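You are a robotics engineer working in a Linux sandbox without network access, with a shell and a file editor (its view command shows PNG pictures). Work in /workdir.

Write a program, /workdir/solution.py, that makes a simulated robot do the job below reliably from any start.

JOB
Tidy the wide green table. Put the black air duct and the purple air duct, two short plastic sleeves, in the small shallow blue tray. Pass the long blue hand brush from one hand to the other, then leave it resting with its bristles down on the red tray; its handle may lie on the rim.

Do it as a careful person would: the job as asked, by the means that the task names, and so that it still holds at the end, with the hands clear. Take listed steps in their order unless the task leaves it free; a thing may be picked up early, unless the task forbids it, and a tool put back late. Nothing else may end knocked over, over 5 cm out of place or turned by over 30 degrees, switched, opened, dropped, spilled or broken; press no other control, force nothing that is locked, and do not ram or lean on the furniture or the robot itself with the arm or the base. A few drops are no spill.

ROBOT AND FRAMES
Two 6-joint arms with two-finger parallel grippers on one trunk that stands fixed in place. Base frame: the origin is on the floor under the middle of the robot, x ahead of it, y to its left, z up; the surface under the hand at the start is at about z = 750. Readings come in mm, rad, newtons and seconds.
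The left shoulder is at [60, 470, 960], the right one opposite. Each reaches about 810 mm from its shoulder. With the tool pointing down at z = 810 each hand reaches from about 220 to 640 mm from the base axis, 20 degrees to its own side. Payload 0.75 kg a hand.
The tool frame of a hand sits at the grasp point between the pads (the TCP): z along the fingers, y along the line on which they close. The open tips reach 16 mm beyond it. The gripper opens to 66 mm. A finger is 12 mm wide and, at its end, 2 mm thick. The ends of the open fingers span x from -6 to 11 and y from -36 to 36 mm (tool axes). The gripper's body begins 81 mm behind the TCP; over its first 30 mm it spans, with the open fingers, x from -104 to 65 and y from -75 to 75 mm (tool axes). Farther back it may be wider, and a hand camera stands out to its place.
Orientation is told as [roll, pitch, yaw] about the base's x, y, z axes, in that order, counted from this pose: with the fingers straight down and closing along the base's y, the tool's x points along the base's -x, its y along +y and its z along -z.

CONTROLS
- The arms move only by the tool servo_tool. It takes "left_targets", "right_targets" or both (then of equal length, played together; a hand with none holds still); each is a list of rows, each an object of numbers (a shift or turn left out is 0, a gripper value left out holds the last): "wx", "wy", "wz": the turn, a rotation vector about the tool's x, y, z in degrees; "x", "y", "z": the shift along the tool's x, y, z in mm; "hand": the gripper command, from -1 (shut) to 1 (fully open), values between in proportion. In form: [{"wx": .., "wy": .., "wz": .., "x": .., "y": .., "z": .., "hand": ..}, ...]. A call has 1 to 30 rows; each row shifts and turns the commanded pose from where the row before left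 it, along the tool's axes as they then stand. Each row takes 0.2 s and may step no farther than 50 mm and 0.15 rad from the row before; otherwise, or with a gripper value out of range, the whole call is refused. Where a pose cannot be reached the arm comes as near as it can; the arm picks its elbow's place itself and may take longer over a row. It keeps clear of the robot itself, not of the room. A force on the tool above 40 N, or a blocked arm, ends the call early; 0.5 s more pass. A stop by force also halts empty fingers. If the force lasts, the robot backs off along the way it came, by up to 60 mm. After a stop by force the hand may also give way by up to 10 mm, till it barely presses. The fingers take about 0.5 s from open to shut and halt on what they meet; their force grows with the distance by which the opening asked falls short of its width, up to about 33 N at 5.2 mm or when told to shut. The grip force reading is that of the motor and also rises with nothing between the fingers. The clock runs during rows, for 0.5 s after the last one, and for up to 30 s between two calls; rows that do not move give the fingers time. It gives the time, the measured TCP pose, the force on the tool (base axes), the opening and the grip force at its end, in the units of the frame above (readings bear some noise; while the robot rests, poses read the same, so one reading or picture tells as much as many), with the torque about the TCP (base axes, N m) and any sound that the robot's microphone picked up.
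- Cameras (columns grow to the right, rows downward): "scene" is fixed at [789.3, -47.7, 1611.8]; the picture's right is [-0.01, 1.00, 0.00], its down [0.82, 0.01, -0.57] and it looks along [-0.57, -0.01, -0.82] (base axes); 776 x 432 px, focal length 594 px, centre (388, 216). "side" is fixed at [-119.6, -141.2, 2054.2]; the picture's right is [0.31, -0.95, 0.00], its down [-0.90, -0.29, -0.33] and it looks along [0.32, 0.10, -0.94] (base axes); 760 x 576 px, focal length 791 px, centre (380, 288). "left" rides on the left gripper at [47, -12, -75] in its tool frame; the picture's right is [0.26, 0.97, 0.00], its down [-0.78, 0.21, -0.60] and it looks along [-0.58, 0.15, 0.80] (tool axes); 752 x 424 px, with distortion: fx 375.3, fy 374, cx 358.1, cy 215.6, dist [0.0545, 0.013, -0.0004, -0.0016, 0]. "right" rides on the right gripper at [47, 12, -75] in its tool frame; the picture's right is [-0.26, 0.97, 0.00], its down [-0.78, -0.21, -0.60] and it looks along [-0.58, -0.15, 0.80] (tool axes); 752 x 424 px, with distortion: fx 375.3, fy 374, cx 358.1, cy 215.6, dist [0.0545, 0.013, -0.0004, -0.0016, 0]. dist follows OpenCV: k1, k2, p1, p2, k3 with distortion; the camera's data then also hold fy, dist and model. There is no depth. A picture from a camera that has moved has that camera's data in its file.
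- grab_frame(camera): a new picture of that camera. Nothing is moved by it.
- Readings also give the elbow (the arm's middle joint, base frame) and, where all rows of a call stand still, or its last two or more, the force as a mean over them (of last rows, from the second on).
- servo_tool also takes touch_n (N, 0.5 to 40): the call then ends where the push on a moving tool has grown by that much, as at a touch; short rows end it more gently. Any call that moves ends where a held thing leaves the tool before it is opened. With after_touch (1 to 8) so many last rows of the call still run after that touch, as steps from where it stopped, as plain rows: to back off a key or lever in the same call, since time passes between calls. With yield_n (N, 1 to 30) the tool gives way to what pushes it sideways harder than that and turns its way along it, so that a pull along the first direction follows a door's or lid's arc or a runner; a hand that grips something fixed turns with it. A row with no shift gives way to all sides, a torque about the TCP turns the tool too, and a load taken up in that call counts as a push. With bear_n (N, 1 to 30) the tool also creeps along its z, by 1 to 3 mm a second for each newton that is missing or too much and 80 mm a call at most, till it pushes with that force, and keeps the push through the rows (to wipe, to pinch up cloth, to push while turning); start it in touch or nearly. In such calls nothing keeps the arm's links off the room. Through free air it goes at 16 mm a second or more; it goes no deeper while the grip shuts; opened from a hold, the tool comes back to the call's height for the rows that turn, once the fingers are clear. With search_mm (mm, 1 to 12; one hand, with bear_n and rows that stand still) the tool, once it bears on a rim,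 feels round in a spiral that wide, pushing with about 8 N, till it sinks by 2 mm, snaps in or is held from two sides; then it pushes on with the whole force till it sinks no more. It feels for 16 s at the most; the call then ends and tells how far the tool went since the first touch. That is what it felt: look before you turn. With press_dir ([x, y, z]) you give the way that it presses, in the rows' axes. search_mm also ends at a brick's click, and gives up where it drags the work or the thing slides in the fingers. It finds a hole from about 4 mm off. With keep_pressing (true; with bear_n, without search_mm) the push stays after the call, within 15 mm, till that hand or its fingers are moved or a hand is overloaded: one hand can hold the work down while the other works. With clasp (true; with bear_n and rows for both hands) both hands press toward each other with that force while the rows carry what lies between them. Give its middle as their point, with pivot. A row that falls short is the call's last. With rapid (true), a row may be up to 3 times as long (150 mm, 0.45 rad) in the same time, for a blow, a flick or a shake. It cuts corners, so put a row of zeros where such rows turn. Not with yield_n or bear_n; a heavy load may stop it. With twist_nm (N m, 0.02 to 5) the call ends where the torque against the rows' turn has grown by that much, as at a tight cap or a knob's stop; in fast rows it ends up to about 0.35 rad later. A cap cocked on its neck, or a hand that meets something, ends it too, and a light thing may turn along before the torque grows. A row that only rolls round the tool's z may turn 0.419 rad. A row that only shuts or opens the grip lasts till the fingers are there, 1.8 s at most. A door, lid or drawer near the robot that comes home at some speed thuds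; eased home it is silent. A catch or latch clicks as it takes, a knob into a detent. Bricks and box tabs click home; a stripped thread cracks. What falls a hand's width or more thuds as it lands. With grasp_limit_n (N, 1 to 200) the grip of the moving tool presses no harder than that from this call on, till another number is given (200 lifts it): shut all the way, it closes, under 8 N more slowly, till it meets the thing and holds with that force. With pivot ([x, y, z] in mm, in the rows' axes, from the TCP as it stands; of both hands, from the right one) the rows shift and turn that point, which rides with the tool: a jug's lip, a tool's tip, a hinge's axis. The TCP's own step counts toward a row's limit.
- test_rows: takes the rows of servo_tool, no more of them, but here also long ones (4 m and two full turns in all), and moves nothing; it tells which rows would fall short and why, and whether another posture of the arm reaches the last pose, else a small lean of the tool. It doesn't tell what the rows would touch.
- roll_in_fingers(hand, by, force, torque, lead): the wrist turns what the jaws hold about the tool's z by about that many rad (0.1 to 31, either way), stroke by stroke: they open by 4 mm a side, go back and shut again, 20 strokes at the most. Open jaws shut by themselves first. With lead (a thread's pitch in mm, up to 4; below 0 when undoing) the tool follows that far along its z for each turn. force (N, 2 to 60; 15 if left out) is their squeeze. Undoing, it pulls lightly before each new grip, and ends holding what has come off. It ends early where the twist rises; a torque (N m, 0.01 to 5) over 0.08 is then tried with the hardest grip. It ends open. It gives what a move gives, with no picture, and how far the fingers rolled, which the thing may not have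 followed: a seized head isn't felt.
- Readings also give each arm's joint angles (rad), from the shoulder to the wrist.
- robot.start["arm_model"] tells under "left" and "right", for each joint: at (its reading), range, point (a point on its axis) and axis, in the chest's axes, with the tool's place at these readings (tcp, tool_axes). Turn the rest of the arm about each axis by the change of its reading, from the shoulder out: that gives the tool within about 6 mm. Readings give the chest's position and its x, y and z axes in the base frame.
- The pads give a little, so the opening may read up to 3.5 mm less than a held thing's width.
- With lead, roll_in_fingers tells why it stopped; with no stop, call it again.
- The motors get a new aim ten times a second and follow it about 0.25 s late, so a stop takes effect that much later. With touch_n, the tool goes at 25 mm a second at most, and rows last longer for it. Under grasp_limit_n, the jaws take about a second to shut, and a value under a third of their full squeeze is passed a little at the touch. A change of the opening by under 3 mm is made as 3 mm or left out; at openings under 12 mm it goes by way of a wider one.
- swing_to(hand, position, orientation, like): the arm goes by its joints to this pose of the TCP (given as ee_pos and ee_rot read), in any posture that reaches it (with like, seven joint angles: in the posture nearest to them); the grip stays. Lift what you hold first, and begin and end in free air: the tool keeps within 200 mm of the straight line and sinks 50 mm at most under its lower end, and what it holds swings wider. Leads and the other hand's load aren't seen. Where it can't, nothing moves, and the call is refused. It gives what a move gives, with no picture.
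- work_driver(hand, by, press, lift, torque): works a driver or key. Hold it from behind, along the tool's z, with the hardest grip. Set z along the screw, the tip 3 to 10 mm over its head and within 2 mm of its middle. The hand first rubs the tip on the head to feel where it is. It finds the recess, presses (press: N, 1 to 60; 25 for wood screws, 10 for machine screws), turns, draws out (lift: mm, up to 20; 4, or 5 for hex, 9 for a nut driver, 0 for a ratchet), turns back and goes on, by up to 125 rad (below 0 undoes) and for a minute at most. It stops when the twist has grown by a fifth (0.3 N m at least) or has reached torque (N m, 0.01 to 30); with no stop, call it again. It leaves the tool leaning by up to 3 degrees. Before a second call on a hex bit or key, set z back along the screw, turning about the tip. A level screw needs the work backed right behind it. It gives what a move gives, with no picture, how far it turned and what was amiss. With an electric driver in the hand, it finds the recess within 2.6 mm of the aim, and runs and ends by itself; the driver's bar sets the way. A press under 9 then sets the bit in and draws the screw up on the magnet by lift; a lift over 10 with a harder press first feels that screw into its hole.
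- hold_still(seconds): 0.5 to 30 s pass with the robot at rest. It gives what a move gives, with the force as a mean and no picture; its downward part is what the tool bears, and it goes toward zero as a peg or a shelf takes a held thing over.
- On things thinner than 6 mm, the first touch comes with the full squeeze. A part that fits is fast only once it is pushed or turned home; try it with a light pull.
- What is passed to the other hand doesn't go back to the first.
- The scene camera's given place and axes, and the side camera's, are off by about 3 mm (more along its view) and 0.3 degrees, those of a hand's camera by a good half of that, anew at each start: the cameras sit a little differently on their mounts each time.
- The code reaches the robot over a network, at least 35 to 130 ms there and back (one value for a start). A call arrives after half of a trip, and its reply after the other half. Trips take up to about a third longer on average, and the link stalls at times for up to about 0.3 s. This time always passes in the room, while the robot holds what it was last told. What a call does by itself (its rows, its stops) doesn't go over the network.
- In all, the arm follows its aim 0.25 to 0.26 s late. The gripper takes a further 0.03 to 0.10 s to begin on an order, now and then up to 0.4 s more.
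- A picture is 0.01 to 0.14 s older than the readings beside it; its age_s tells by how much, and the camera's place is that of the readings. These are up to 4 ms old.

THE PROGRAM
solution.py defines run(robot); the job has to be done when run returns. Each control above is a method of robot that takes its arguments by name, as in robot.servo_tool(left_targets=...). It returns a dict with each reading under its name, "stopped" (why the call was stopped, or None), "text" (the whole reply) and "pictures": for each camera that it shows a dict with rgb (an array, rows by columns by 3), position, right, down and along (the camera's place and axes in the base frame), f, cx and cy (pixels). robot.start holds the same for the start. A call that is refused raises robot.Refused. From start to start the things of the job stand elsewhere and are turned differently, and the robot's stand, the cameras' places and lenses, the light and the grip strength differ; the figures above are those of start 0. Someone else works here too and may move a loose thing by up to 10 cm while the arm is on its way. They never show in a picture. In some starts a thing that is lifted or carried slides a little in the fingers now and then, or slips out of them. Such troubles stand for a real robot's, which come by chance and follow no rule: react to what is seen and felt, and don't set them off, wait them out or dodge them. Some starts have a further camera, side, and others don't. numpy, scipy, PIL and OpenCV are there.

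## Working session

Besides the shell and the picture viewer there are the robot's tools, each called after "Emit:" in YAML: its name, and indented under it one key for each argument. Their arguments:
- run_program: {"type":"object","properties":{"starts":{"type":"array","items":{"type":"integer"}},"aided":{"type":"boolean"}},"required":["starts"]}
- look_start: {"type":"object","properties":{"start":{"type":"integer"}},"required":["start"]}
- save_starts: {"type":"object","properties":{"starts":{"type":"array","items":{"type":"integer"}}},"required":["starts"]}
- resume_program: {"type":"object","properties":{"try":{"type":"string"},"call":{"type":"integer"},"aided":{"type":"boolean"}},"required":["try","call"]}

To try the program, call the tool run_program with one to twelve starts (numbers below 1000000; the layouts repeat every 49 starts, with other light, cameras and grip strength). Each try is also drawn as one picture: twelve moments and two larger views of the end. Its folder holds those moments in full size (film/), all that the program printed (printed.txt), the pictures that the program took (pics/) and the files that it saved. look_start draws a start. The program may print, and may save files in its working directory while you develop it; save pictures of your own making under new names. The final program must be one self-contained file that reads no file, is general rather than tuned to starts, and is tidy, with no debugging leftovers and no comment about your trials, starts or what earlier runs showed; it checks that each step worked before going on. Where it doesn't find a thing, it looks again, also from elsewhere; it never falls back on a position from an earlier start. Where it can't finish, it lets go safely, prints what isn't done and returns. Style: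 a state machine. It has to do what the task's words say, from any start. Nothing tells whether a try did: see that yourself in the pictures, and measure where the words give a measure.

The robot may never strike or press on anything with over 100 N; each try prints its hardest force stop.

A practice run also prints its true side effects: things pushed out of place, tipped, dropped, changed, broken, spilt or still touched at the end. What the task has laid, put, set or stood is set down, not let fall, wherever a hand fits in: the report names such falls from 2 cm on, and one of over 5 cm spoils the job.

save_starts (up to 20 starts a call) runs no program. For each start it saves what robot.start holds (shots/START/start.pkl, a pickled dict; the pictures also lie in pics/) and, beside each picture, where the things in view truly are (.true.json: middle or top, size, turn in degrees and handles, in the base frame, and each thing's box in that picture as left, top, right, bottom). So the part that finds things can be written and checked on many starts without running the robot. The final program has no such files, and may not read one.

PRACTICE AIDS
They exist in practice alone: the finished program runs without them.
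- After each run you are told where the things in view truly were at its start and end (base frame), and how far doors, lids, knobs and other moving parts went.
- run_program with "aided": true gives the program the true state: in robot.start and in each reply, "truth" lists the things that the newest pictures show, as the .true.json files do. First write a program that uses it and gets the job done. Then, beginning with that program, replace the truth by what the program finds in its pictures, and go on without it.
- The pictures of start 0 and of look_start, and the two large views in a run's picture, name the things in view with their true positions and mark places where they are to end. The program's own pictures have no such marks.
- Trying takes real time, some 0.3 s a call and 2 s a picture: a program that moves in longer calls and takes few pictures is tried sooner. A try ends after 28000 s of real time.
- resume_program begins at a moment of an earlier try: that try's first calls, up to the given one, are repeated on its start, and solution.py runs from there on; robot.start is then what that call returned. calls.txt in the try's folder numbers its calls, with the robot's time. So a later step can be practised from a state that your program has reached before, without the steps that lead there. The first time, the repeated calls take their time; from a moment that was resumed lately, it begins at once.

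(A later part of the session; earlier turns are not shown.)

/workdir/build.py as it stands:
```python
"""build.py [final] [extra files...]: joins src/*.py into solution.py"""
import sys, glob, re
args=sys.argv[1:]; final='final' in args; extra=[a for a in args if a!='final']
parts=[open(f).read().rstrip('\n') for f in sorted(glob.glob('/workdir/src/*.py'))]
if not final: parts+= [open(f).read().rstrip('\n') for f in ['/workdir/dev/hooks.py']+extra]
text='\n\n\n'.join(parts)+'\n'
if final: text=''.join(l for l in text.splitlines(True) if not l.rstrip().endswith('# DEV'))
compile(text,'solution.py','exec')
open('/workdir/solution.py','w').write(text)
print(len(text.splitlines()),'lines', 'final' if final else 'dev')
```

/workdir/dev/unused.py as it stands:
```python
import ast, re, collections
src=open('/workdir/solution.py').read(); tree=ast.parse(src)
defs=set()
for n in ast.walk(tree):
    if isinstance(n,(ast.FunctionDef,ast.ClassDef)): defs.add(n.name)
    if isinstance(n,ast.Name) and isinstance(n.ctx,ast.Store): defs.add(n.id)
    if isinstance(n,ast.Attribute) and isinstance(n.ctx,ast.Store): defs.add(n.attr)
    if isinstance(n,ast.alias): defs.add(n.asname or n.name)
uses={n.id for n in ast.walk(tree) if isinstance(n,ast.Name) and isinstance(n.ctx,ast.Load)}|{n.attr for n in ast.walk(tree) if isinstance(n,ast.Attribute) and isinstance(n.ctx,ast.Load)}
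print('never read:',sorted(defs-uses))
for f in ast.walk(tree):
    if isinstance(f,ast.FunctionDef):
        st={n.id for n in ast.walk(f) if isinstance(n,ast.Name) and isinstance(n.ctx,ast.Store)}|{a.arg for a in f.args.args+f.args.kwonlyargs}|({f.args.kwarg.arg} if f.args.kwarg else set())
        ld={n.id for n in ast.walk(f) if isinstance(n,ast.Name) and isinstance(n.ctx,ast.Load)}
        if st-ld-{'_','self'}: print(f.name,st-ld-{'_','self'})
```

```bash
cd /workdir && cat src/30_vision.py
```

```text
# ------------------------------------------------------------------ pictures

def ramp(x, low, high):
    return np.clip((x - low) / (high - low), 0.0, 1.0)


def colour_maps(rgb):
    """How surely each pixel has each colour of the job, from 0 to 1."""
    r, g, b = cv2.split(cv2.GaussianBlur(rgb, (0, 0), 0.7))
    total = r + g + b + 30
    green = (g - np.maximum(r, b)) / total
    table = green > 0.035
    light = np.median(total[table]) if table.mean() > 0.02 else 330.0
    maps = {
        "blue": ramp(np.minimum(b - g, 0.6 * (b - r)) / total, 0.04, 0.085),
        "red": ramp((r - np.maximum(g, b)) / total, 0.08, 0.17),
        "purple": ramp((np.minimum(r, b) - g) / total, 0.0, 0.05) * ramp((r - g) / total, 0.01, 0.05),
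    }
    straw = ramp((g - b) / total, 0.015, 0.04) * ramp((r - g) / total, -0.015, 0.01) * (1 - maps["red"])
    grey = ramp(np.maximum(np.abs(g - r), np.abs(g - b)) / total, 0.065, 0.035) * ramp(total / light, 1.6, 1.3)
    dark = ramp(total / light, 0.6, 0.42)
    plain = 1 - np.maximum.reduce(list(maps.values()))
    maps["black"] = np.maximum(grey, dark) * plain
    maps["white"] = ramp(green, 0.035, 0.015) * ramp(total / light, 1.25, 1.55) * plain
    return {**maps, "straw": cv2.GaussianBlur(straw, (0, 0), 1.5)}


def sample(image, pixels):
    flat = pixels.reshape(-1, 2).astype(np.float32)
    parts = [cv2.remap(image, flat[None, i:i + 30000], None, cv2.INTER_LINEAR)[0]
             for i in range(0, len(flat), 30000)]
    return np.concatenate(parts).reshape(pixels.shape[:-1] + image.shape[2:])


def picture_pose(picture):
    axes = np.array([picture[k] for k in ("right", "down", "along")]).T
    return pose(picture["position"], Rotation.from_matrix(axes).as_matrix())


class View:
    """A picture, its camera's pose, and the bodies that stand in its way."""

    def __init__(self, picture):
        self.rgb = np.asarray(picture["rgb"], np.float32)
        self.maps = colour_maps(self.rgb)
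        self.pose = picture_pose(picture)
        self.focal = np.array([picture["f"], picture.get("fy", picture["f"])])
        self.centre = np.array([picture["cx"], picture["cy"]]) - PIXEL_MIDDLE
        self.dist = picture.get("dist", np.zeros(5))
        self.size = np.array(self.rgb.shape[1::-1])
        self.riding = []    # (solid, pose in the camera's frame, margin)
        self.standing = []  # (solid, pose in the base frame, margin)

    def pixels(self, local):
        """Where points of the camera's frame show; those behind it land far outside."""
        z = local[..., 2]
        x, y = np.clip(np.moveaxis(local[..., :2], -1, 0) / np.maximum(z, 1e-3), -3, 3)
        k1, k2, p1, p2, k3 = self.dist
        r2 = x * x + y * y
        gain = 1 + r2 * (k1 + r2 * (k2 + r2 * k3))
        u = x * gain + 2 * p1 * x * y + p2 * (r2 + 2 * x * x)
        v = y * gain + 2 * p2 * x * y + p1 * (r2 + 2 * y * y)
        return np.where(z[..., None] > 5, np.stack([u, v], -1) * self.focal + self.centre, -1e4)

    def project(self, points):
        return self.pixels(carry(inverse(self.pose), points))

    def inside(self, pixels, border=1.0):
        return ((pixels >= border) & (pixels <= self.size - 1 - border)).all(axis=-1)

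    def first_hit(self, points, others=()):
        """Where the rays from the camera (0) through the points (1) meet the robot or the other bodies."""
        first = np.full(len(points), np.inf)
        for solid, T, margin in [(s, self.pose @ T, m) for s, T, m in self.riding] + self.standing + list(others):
            back = inverse(T)
            first = np.minimum(first, solid.entry(carry(back, self.pose[:3, 3]), carry(back, points), margin))
        return first

    def blocked(self, points, others=()):
        return self.first_hit(points, others) < 1

    def outline(self, shape, T, others=()):
        """The visible outline of a shape at T: its points, their pixels, their outward normals,
        and how many points the whole outline has."""
        rows = shape.outline(carry(inverse(T), self.pose[:3, 3]))
        world = carry(T, rows[:, 0])
        at = self.project(world)
        keep = self.inside(at, 4)
        keep[keep] = ~self.blocked(world[keep], others)
        rows, world, at = rows[keep], world[keep], at[keep]
        along = unit(self.project(world + 0.2 * rows[:, 1] @ T[:3, :3].T) - at)
        out = self.project(world + 0.2 * rows[:, 2] @ T[:3, :3].T) - at
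        normal = np.c_[along[:, 1], -along[:, 0]]
        return rows[:, 0], at, normal * np.sign((normal * out).sum(1))[:, None], len(keep)

    def edges(self, colour, at, normal, reach):
        """Seeks the colour's end along each normal: how far off it is, and how clear (0 to 1)."""
        span = 3 if reach < 8 else 5
        t = np.arange(-reach - span, reach + span + 1)
        spots = at[:, None] + t[None, :, None] * normal[:, None]
        line = sample(self.maps[colour], spots)
        total = np.cumsum(np.c_[np.zeros(len(at)), line], axis=1)
        k = np.arange(span, len(t) - span)
        drop = (total[:, k] - total[:, k - span] - total[:, k + span + 1] + total[:, k + 1]) / span
        drop *= self.inside(spots[:, k - span]) & self.inside(spots[:, k + span])
        best = (drop * (1 - 0.3 * np.abs(t[k]) / reach)).argmax(axis=1)
        off = t[k][best].astype(float)
        fine = np.arange(-3, 3.01, 0.5)
        mix = sample(self.rgb, at[:, None] + (off[:, None] + fine)[..., None] * normal[:, None])
        inner, outer = mix[:, :2].mean(1), mix[:, -2:].mean(1)
        contrast = inner - outer
        share = ((mix - outer[:, None]) * contrast[:, None]).sum(2) / ((contrast ** 2).sum(1)[:, None] + 1)
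        off += np.clip(share, 0, 1).sum(1) * 0.5 - 3.25
        return off, drop[np.arange(len(at)), best]


class Guess:
    """A thing's supposed pose; the rows of spread are steps by which that may well be off."""

    def __init__(self, thing, T, spread):
        self.shape, self.solids = thing.shape, thing.obstacle
        self.pose, self.prior, self.spread = T, T, spread
        self.hiders = []    # further bodies that may stand in front of it
        self.whole = 0      # the points of its outline,
        self.in_view = 0    # those of them that could show,
        self.telling = 0    # those that have a background of another colour,
        self.seen = 0       # and those that the picture confirms
        self.closeness = 0  # how snugly the outline lies on the edges, from 0 to 1

    @property
    def share(self):
        return self.seen / max(self.telling, 1)

    def confirmed(self):
        return self.share > 0.56 and self.seen >= max(12, 0.08 * self.whole, 0.35 * self.in_view)

    def doubtful(self):
        return self.share < 0.72 and self.telling >= max(15, 0.12 * self.whole)

    def refuted(self):
        return self.share < 0.4 and self.telling >= max(8, 0.08 * self.whole)

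    def bodies(self, margin=1.0):
        return [(solid, self.pose, margin) for solid in self.solids]


def fit(view, guesses, camera_spread, reaches, camera_prior=None):
    """Moves the guesses and the view's camera till the outlines lie on the picture's edges."""
    prior = view.pose if camera_prior is None else camera_prior
    firmness = block_diag(*[np.linalg.inv(s.T @ s) for s in [camera_spread] + [g.spread for g in guesses]])
    for reach in reaches:
        matches = []
        for g in guesses:
            others = g.hiders + [b for o in guesses if o is not g for b in o.bodies()]
            local, at, normal, g.whole = view.outline(g.shape, g.pose, others)
            g.in_view, g.telling, g.seen, g.closeness = len(at), 0, 0, 0
            if len(at):
                off, clear = view.edges(g.shape.colour, at, normal, reach)
                good = clear > 0.3
                close = 1.5 + 0.5 * view.focal[0] / np.linalg.norm(carry(g.pose, local) - view.pose[:3, 3], axis=1)
                seen = good & (np.abs(off) < close)
                alike = np.minimum(*(sample(view.maps[g.shape.colour], at + d * normal) for d in (-3, 4))) > 0.6
                g.seen, g.telling = int(seen.sum()), int((seen | ~alike).sum())
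                g.closeness = (good / (1 + (2 * off / close) ** 2)).sum() / (g.telling + 5)
                matches.append((g, local[good], (at + off[:, None] * normal)[good], normal[good],
                                clear[good] * min(1.0, 40 / len(at))))
        for soft in (reach * 0.6, reach * 0.35, reach * 0.25):
            info = firmness.copy()
            pull = -info @ np.concatenate([step_between(prior, view.pose)]
                                          + [step_between(g.prior, g.pose) for g in guesses])
            for g, local, target, normal, weight in matches:
                world = carry(g.pose, local)
                at = view.project(world)
                miss = ((at - target) * normal).sum(1)
                slope = np.stack([((view.project(world + 0.1 * e) - at) * normal).sum(1) * 10
                                  for e in np.eye(3)], 1)
                J = np.zeros((len(world), len(info)))
                J[:, :6] = -np.c_[slope, np.cross(world - view.pose[:3, 3], slope)]
                k = 6 + 6 * guesses.index(g)
                J[:, k:k + 6] = np.c_[slope, np.cross(world - g.pose[:3, 3], slope)]
                w = weight / (1 + (miss / soft) ** 2) ** 2 / max(1.0, 0.25 * reach) ** 2
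                info += J.T @ (J * w[:, None])
                pull -= J.T @ (w * miss)
            step = np.linalg.solve(info, pull).reshape(-1, 6)
            view.pose = nudged(view.pose, step[0])
            for g, s in zip(guesses, step[1:]):
                g.pose = nudged(g.pose, s)


def match_scores(view, guess, poses):
    """How well the outline would part its colour from the rest, for each pose in the camera's frame."""
    local, _, normal, _ = view.outline(guess.shape, guess.pose, guess.hiders)
    if len(local) < 5:
        return np.zeros(len(poses))
    pick = np.linspace(0, len(local) - 1, min(len(local), 60)).astype(int)
    at = view.pixels(local[pick] @ poses[:, :3, :3].transpose(0, 2, 1) + poses[:, None, :3, 3])
    image, normal = view.maps[guess.shape.colour], normal[pick]
    drop = sum(sample(image, at - d * normal) - sample(image, at + d * normal) for d in (2, 5, 9)) / 3
    return (drop * view.inside(at, 5)).sum(1)


def align(view, guesses, widest):
    """Turns the view's camera, by up to the widest angle, to where the guesses match best."""
    while widest > 0.01:
        across, roll = np.linspace(-widest, widest, 17), np.linspace(-widest, widest, 5) * 0.6
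        turns = np.stack(np.meshgrid(across, across, roll), -1).reshape(-1, 3)
        changes = np.tile(np.eye(4), (len(turns), 1, 1))
        changes[:, :3, :3] = turn(turns)
        scores = -np.linalg.norm(turns, axis=1) / widest
        for g in guesses:
            trust = 0.5 if g.shape.colour == "black" else 1.0
            scores += trust * match_scores(view, g, changes @ inverse(view.pose) @ g.pose)
        view.pose = view.pose @ inverse(changes[scores.argmax()])
        widest /= 4


def jiggle(view, guess):
    """Moves a guess, within what it may be off, to where it matches best."""
    trials = np.random.default_rng(0).normal(size=(1200, len(guess.spread)))
    trials[0] = 0
    for scale in (1.0, 0.5, 0.25):
        steps = trials @ guess.spread * scale
        poses = np.tile(guess.pose, (len(steps), 1, 1))
        poses[:, :3, :3] = turn(steps[:, 3:]) @ guess.pose[:3, :3]
        poses[:, :3, 3] += steps[:, :3]
        scores = match_scores(view, guess, inverse(view.pose) @ poses) - 0.3 * scale ** 2 * (trials ** 2).sum(1)
        guess.pose = poses[scores.argmax()]


def search(view, thing, others, count=3):
    """The likeliest poses of a thing that stands anywhere on the table, each with its score."""
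    cell = 5.0 if thing.period else 4.0
    xs, ys = np.arange(*WORK_AREA[:2], cell), np.arange(*WORK_AREA[2:], cell)
    grid = np.stack(np.meshgrid(xs, ys, [TABLE_Z + thing.top], indexing="ij"), -1).reshape(-1, 3)
    at = view.project(grid)
    known = view.inside(at)
    known[known] = ~view.blocked(grid[known], others)
    wanted = unwanted = view.maps[thing.shape.colour]
    if thing.shape.colour == "black":  # other things have dark holes, too
        wanted = wanted - 2 * view.maps["purple"] - view.maps["white"]
        unwanted = unwanted + view.maps["white"]
    layers = np.array([sample(wanted, at) * known, sample(unwanted, at) * known, known], np.float32)
    half = int(max(np.linalg.norm(p, axis=1).max() for p in thing.plan) / cell) + 7
    size = [fft.next_fast_len(n + 2 * half, real=True) for n in (len(xs), len(ys))]
    layers = fft.rfft2(layers.reshape(3, len(xs), -1), size)
    yaws = np.arange(0, thing.period, math.pi / 26) if thing.period else np.zeros(1)
    scores = []
    for yaw in yaws:
        core = np.zeros((2 * half + 1,) * 2, np.uint8)
        for polygon in thing.plan:
            corners = half - (polygon @ turn(UP * yaw)[:2, :2].T)[:, ::-1] / cell
            cv2.fillConvexPoly(core, np.round(corners).astype(np.int32), 1)
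        near, far = (cv2.dilate(core, cv2.getStructuringElement(cv2.MORPH_ELLIPSE, (n, n))) for n in (3, 11))
        core, halo = (fft.rfft2(m.astype(np.float32) / np.float32(m.sum()), size) for m in (core, far - near))
        sums = fft.irfft2(np.array([layers[0] * core, layers[2] * core, layers[1] * halo, layers[2] * halo]), size)
        inner, inner_seen, outer, outer_seen = sums[:, half:half + len(xs), half:half + len(ys)]
        contrast = inner / (inner_seen + 0.03) - (outer + 0.03) / (outer_seen + 0.03)
        scores.append(np.sqrt(np.maximum(inner_seen, 0)) * contrast)
    scores, found = np.array(scores), []
    for _ in range(count):
        k, i, j = np.unravel_index(scores.argmax(), scores.shape)
        if scores[k, i, j] < 0.2:
            break
        found.append((standing(xs[i], ys[j], yaws[k]), scores[k, i, j]))
        alike = np.abs(wrap(yaws - yaws[k], thing.period or 1.0)) < 0.5
        scores[alike, max(i - 7, 0):i + 8, max(j - 7, 0):j + 8] = -1
    return found


class Silhouette:
    """The rays of a picture that pass through or close by the brush's colours, about a given point."""

    def __init__(self, view, point, hiders, lookalikes):
        steps = np.arange(-222, 223, 6.0)
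        grid = point + np.stack(np.meshgrid(steps, steps), -1) @ view.pose[:3, :2].T
        self.eye, at, points = view.pose[:3, 3], view.project(grid), grid.reshape(-1, 3)
        self.ends = np.minimum(view.first_hit(points, hiders), (self.eye[2] - TABLE_Z + 3)
                               / np.maximum(self.eye[2] - points[:, 2], 1.0))
        mistakable = view.first_hit(points, lookalikes) < view.first_hit(points)
        usable = view.inside(at) & ((self.ends > 0.6) & ~mistakable).reshape(at.shape[:2])
        blue, straw = (sample(view.maps[colour], at) * usable for colour in ("blue", "straw"))
        straw *= cv2.dilate(blue, np.ones((17, 17)))
        keep = (usable & (cv2.dilate(np.maximum(blue, straw), np.ones((7, 7))) > 0.5)).ravel()
        self.rays, self.ends = (points - self.eye)[keep].astype(np.float32), self.ends[keep].astype(np.float32)
        self.gains = {"blue": (2 * blue - 1).ravel()[keep], "straw": (straw - 0.3 - 0.5 * blue).ravel()[keep]}

    def scores(self, poses):
        """For each pose of the brush: the rays that it explains, less those that speak against it."""
        back = poses[:, :3, :3].transpose(0, 2, 1).astype(np.float32)
        eye = back @ (self.eye - poses[:, :3, 3])[..., None].astype(np.float32)
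        rate = 1 / (back @ self.rays.T + np.float32(1e-6))
        first, gain = self.ends, 0.0
        for colour, *corners in BRUSH_BLOCKS:
            a, b = ((np.float32(corner)[:, None] - eye) * rate for corner in corners)
            enter, leave = np.minimum(a, b).max(axis=1), np.maximum(a, b).min(axis=1)
            hit = (enter < leave) & (enter < first)
            first, gain = np.where(hit, enter, first), np.where(hit, self.gains[colour], gain)
        return gain.sum(axis=1)


def match_brush(silhouettes, starts):
    """Climbs from these poses of the brush to the one that best explains the pictures: its pose and its score."""
    def scores(poses):
        sunk = TABLE_Z - (poses[:, 2, :3] @ corners.T + poses[:, 2, 3:]).min(axis=1)
        return sum(s.scores(poses) for s in silhouettes) - short_of(-sunk, -2, 1) - short_of(sunk, -35, 4)

    corners = np.vstack([box(*np.ravel([low, high], "F")) for _, low, high in BRUSH_BLOCKS])
    rng, pivot = np.random.default_rng(0), pose((BRUSH_BALANCE, 0, 52))
    best = np.array(starts)
    for count, scale in ((len(best), 1.0), (8, 0.6), (4, 0.4), (2, 0.25), (1, 0.12)):
        best = best[np.argsort(-scores(best))[:count]]
        for _ in range(7):
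            steps = rng.normal(size=(len(best), 160 // len(best), 6)) * (30, 14, 14, 0.5, 0.14, 0.14) * scale
            steps *= rng.random(steps.shape) < 0.5
            steps[:, 0] = 0
            moves = np.tile(np.eye(4), steps.shape[:2] + (1, 1))
            moves[..., :3, :3] = turn(steps[..., 3:].reshape(-1, 3)).reshape(steps.shape[:2] + (3, 3))
            moves[..., :3, 3] = steps[..., :3]
            trials = best[:, None] @ pivot @ moves @ inverse(pivot)
            merit = scores(trials.reshape(-1, 4, 4)).reshape(steps.shape[:2])
            best = trials[np.arange(len(best)), merit.argmax(axis=1)]
    return best[0], merit.max()
```

```bash
cd /workdir && for d in runs/04[356]_*; do grep -q " side " $d/log.txt && echo -n "S" || echo -n "-"; done; echo; python3 build.py final && awk 'length>120' solution.py | wc -l; python3 dev/unused.py; grep -n -i "debug\|DEV\|truth\|open(" solution.py | head; python3 -m pyflakes solution.py 2>/dev/null | head; cp solution.py /tmp/solution_final_v2.py
```

```text
SSSSSSSSSSSSSSSSSSSSSSSSSSSSSS
2100 lines final
0
never read: ['_']
906:    def ease_open(self, by):
1757:        arm.ease_open(2 * side)
```

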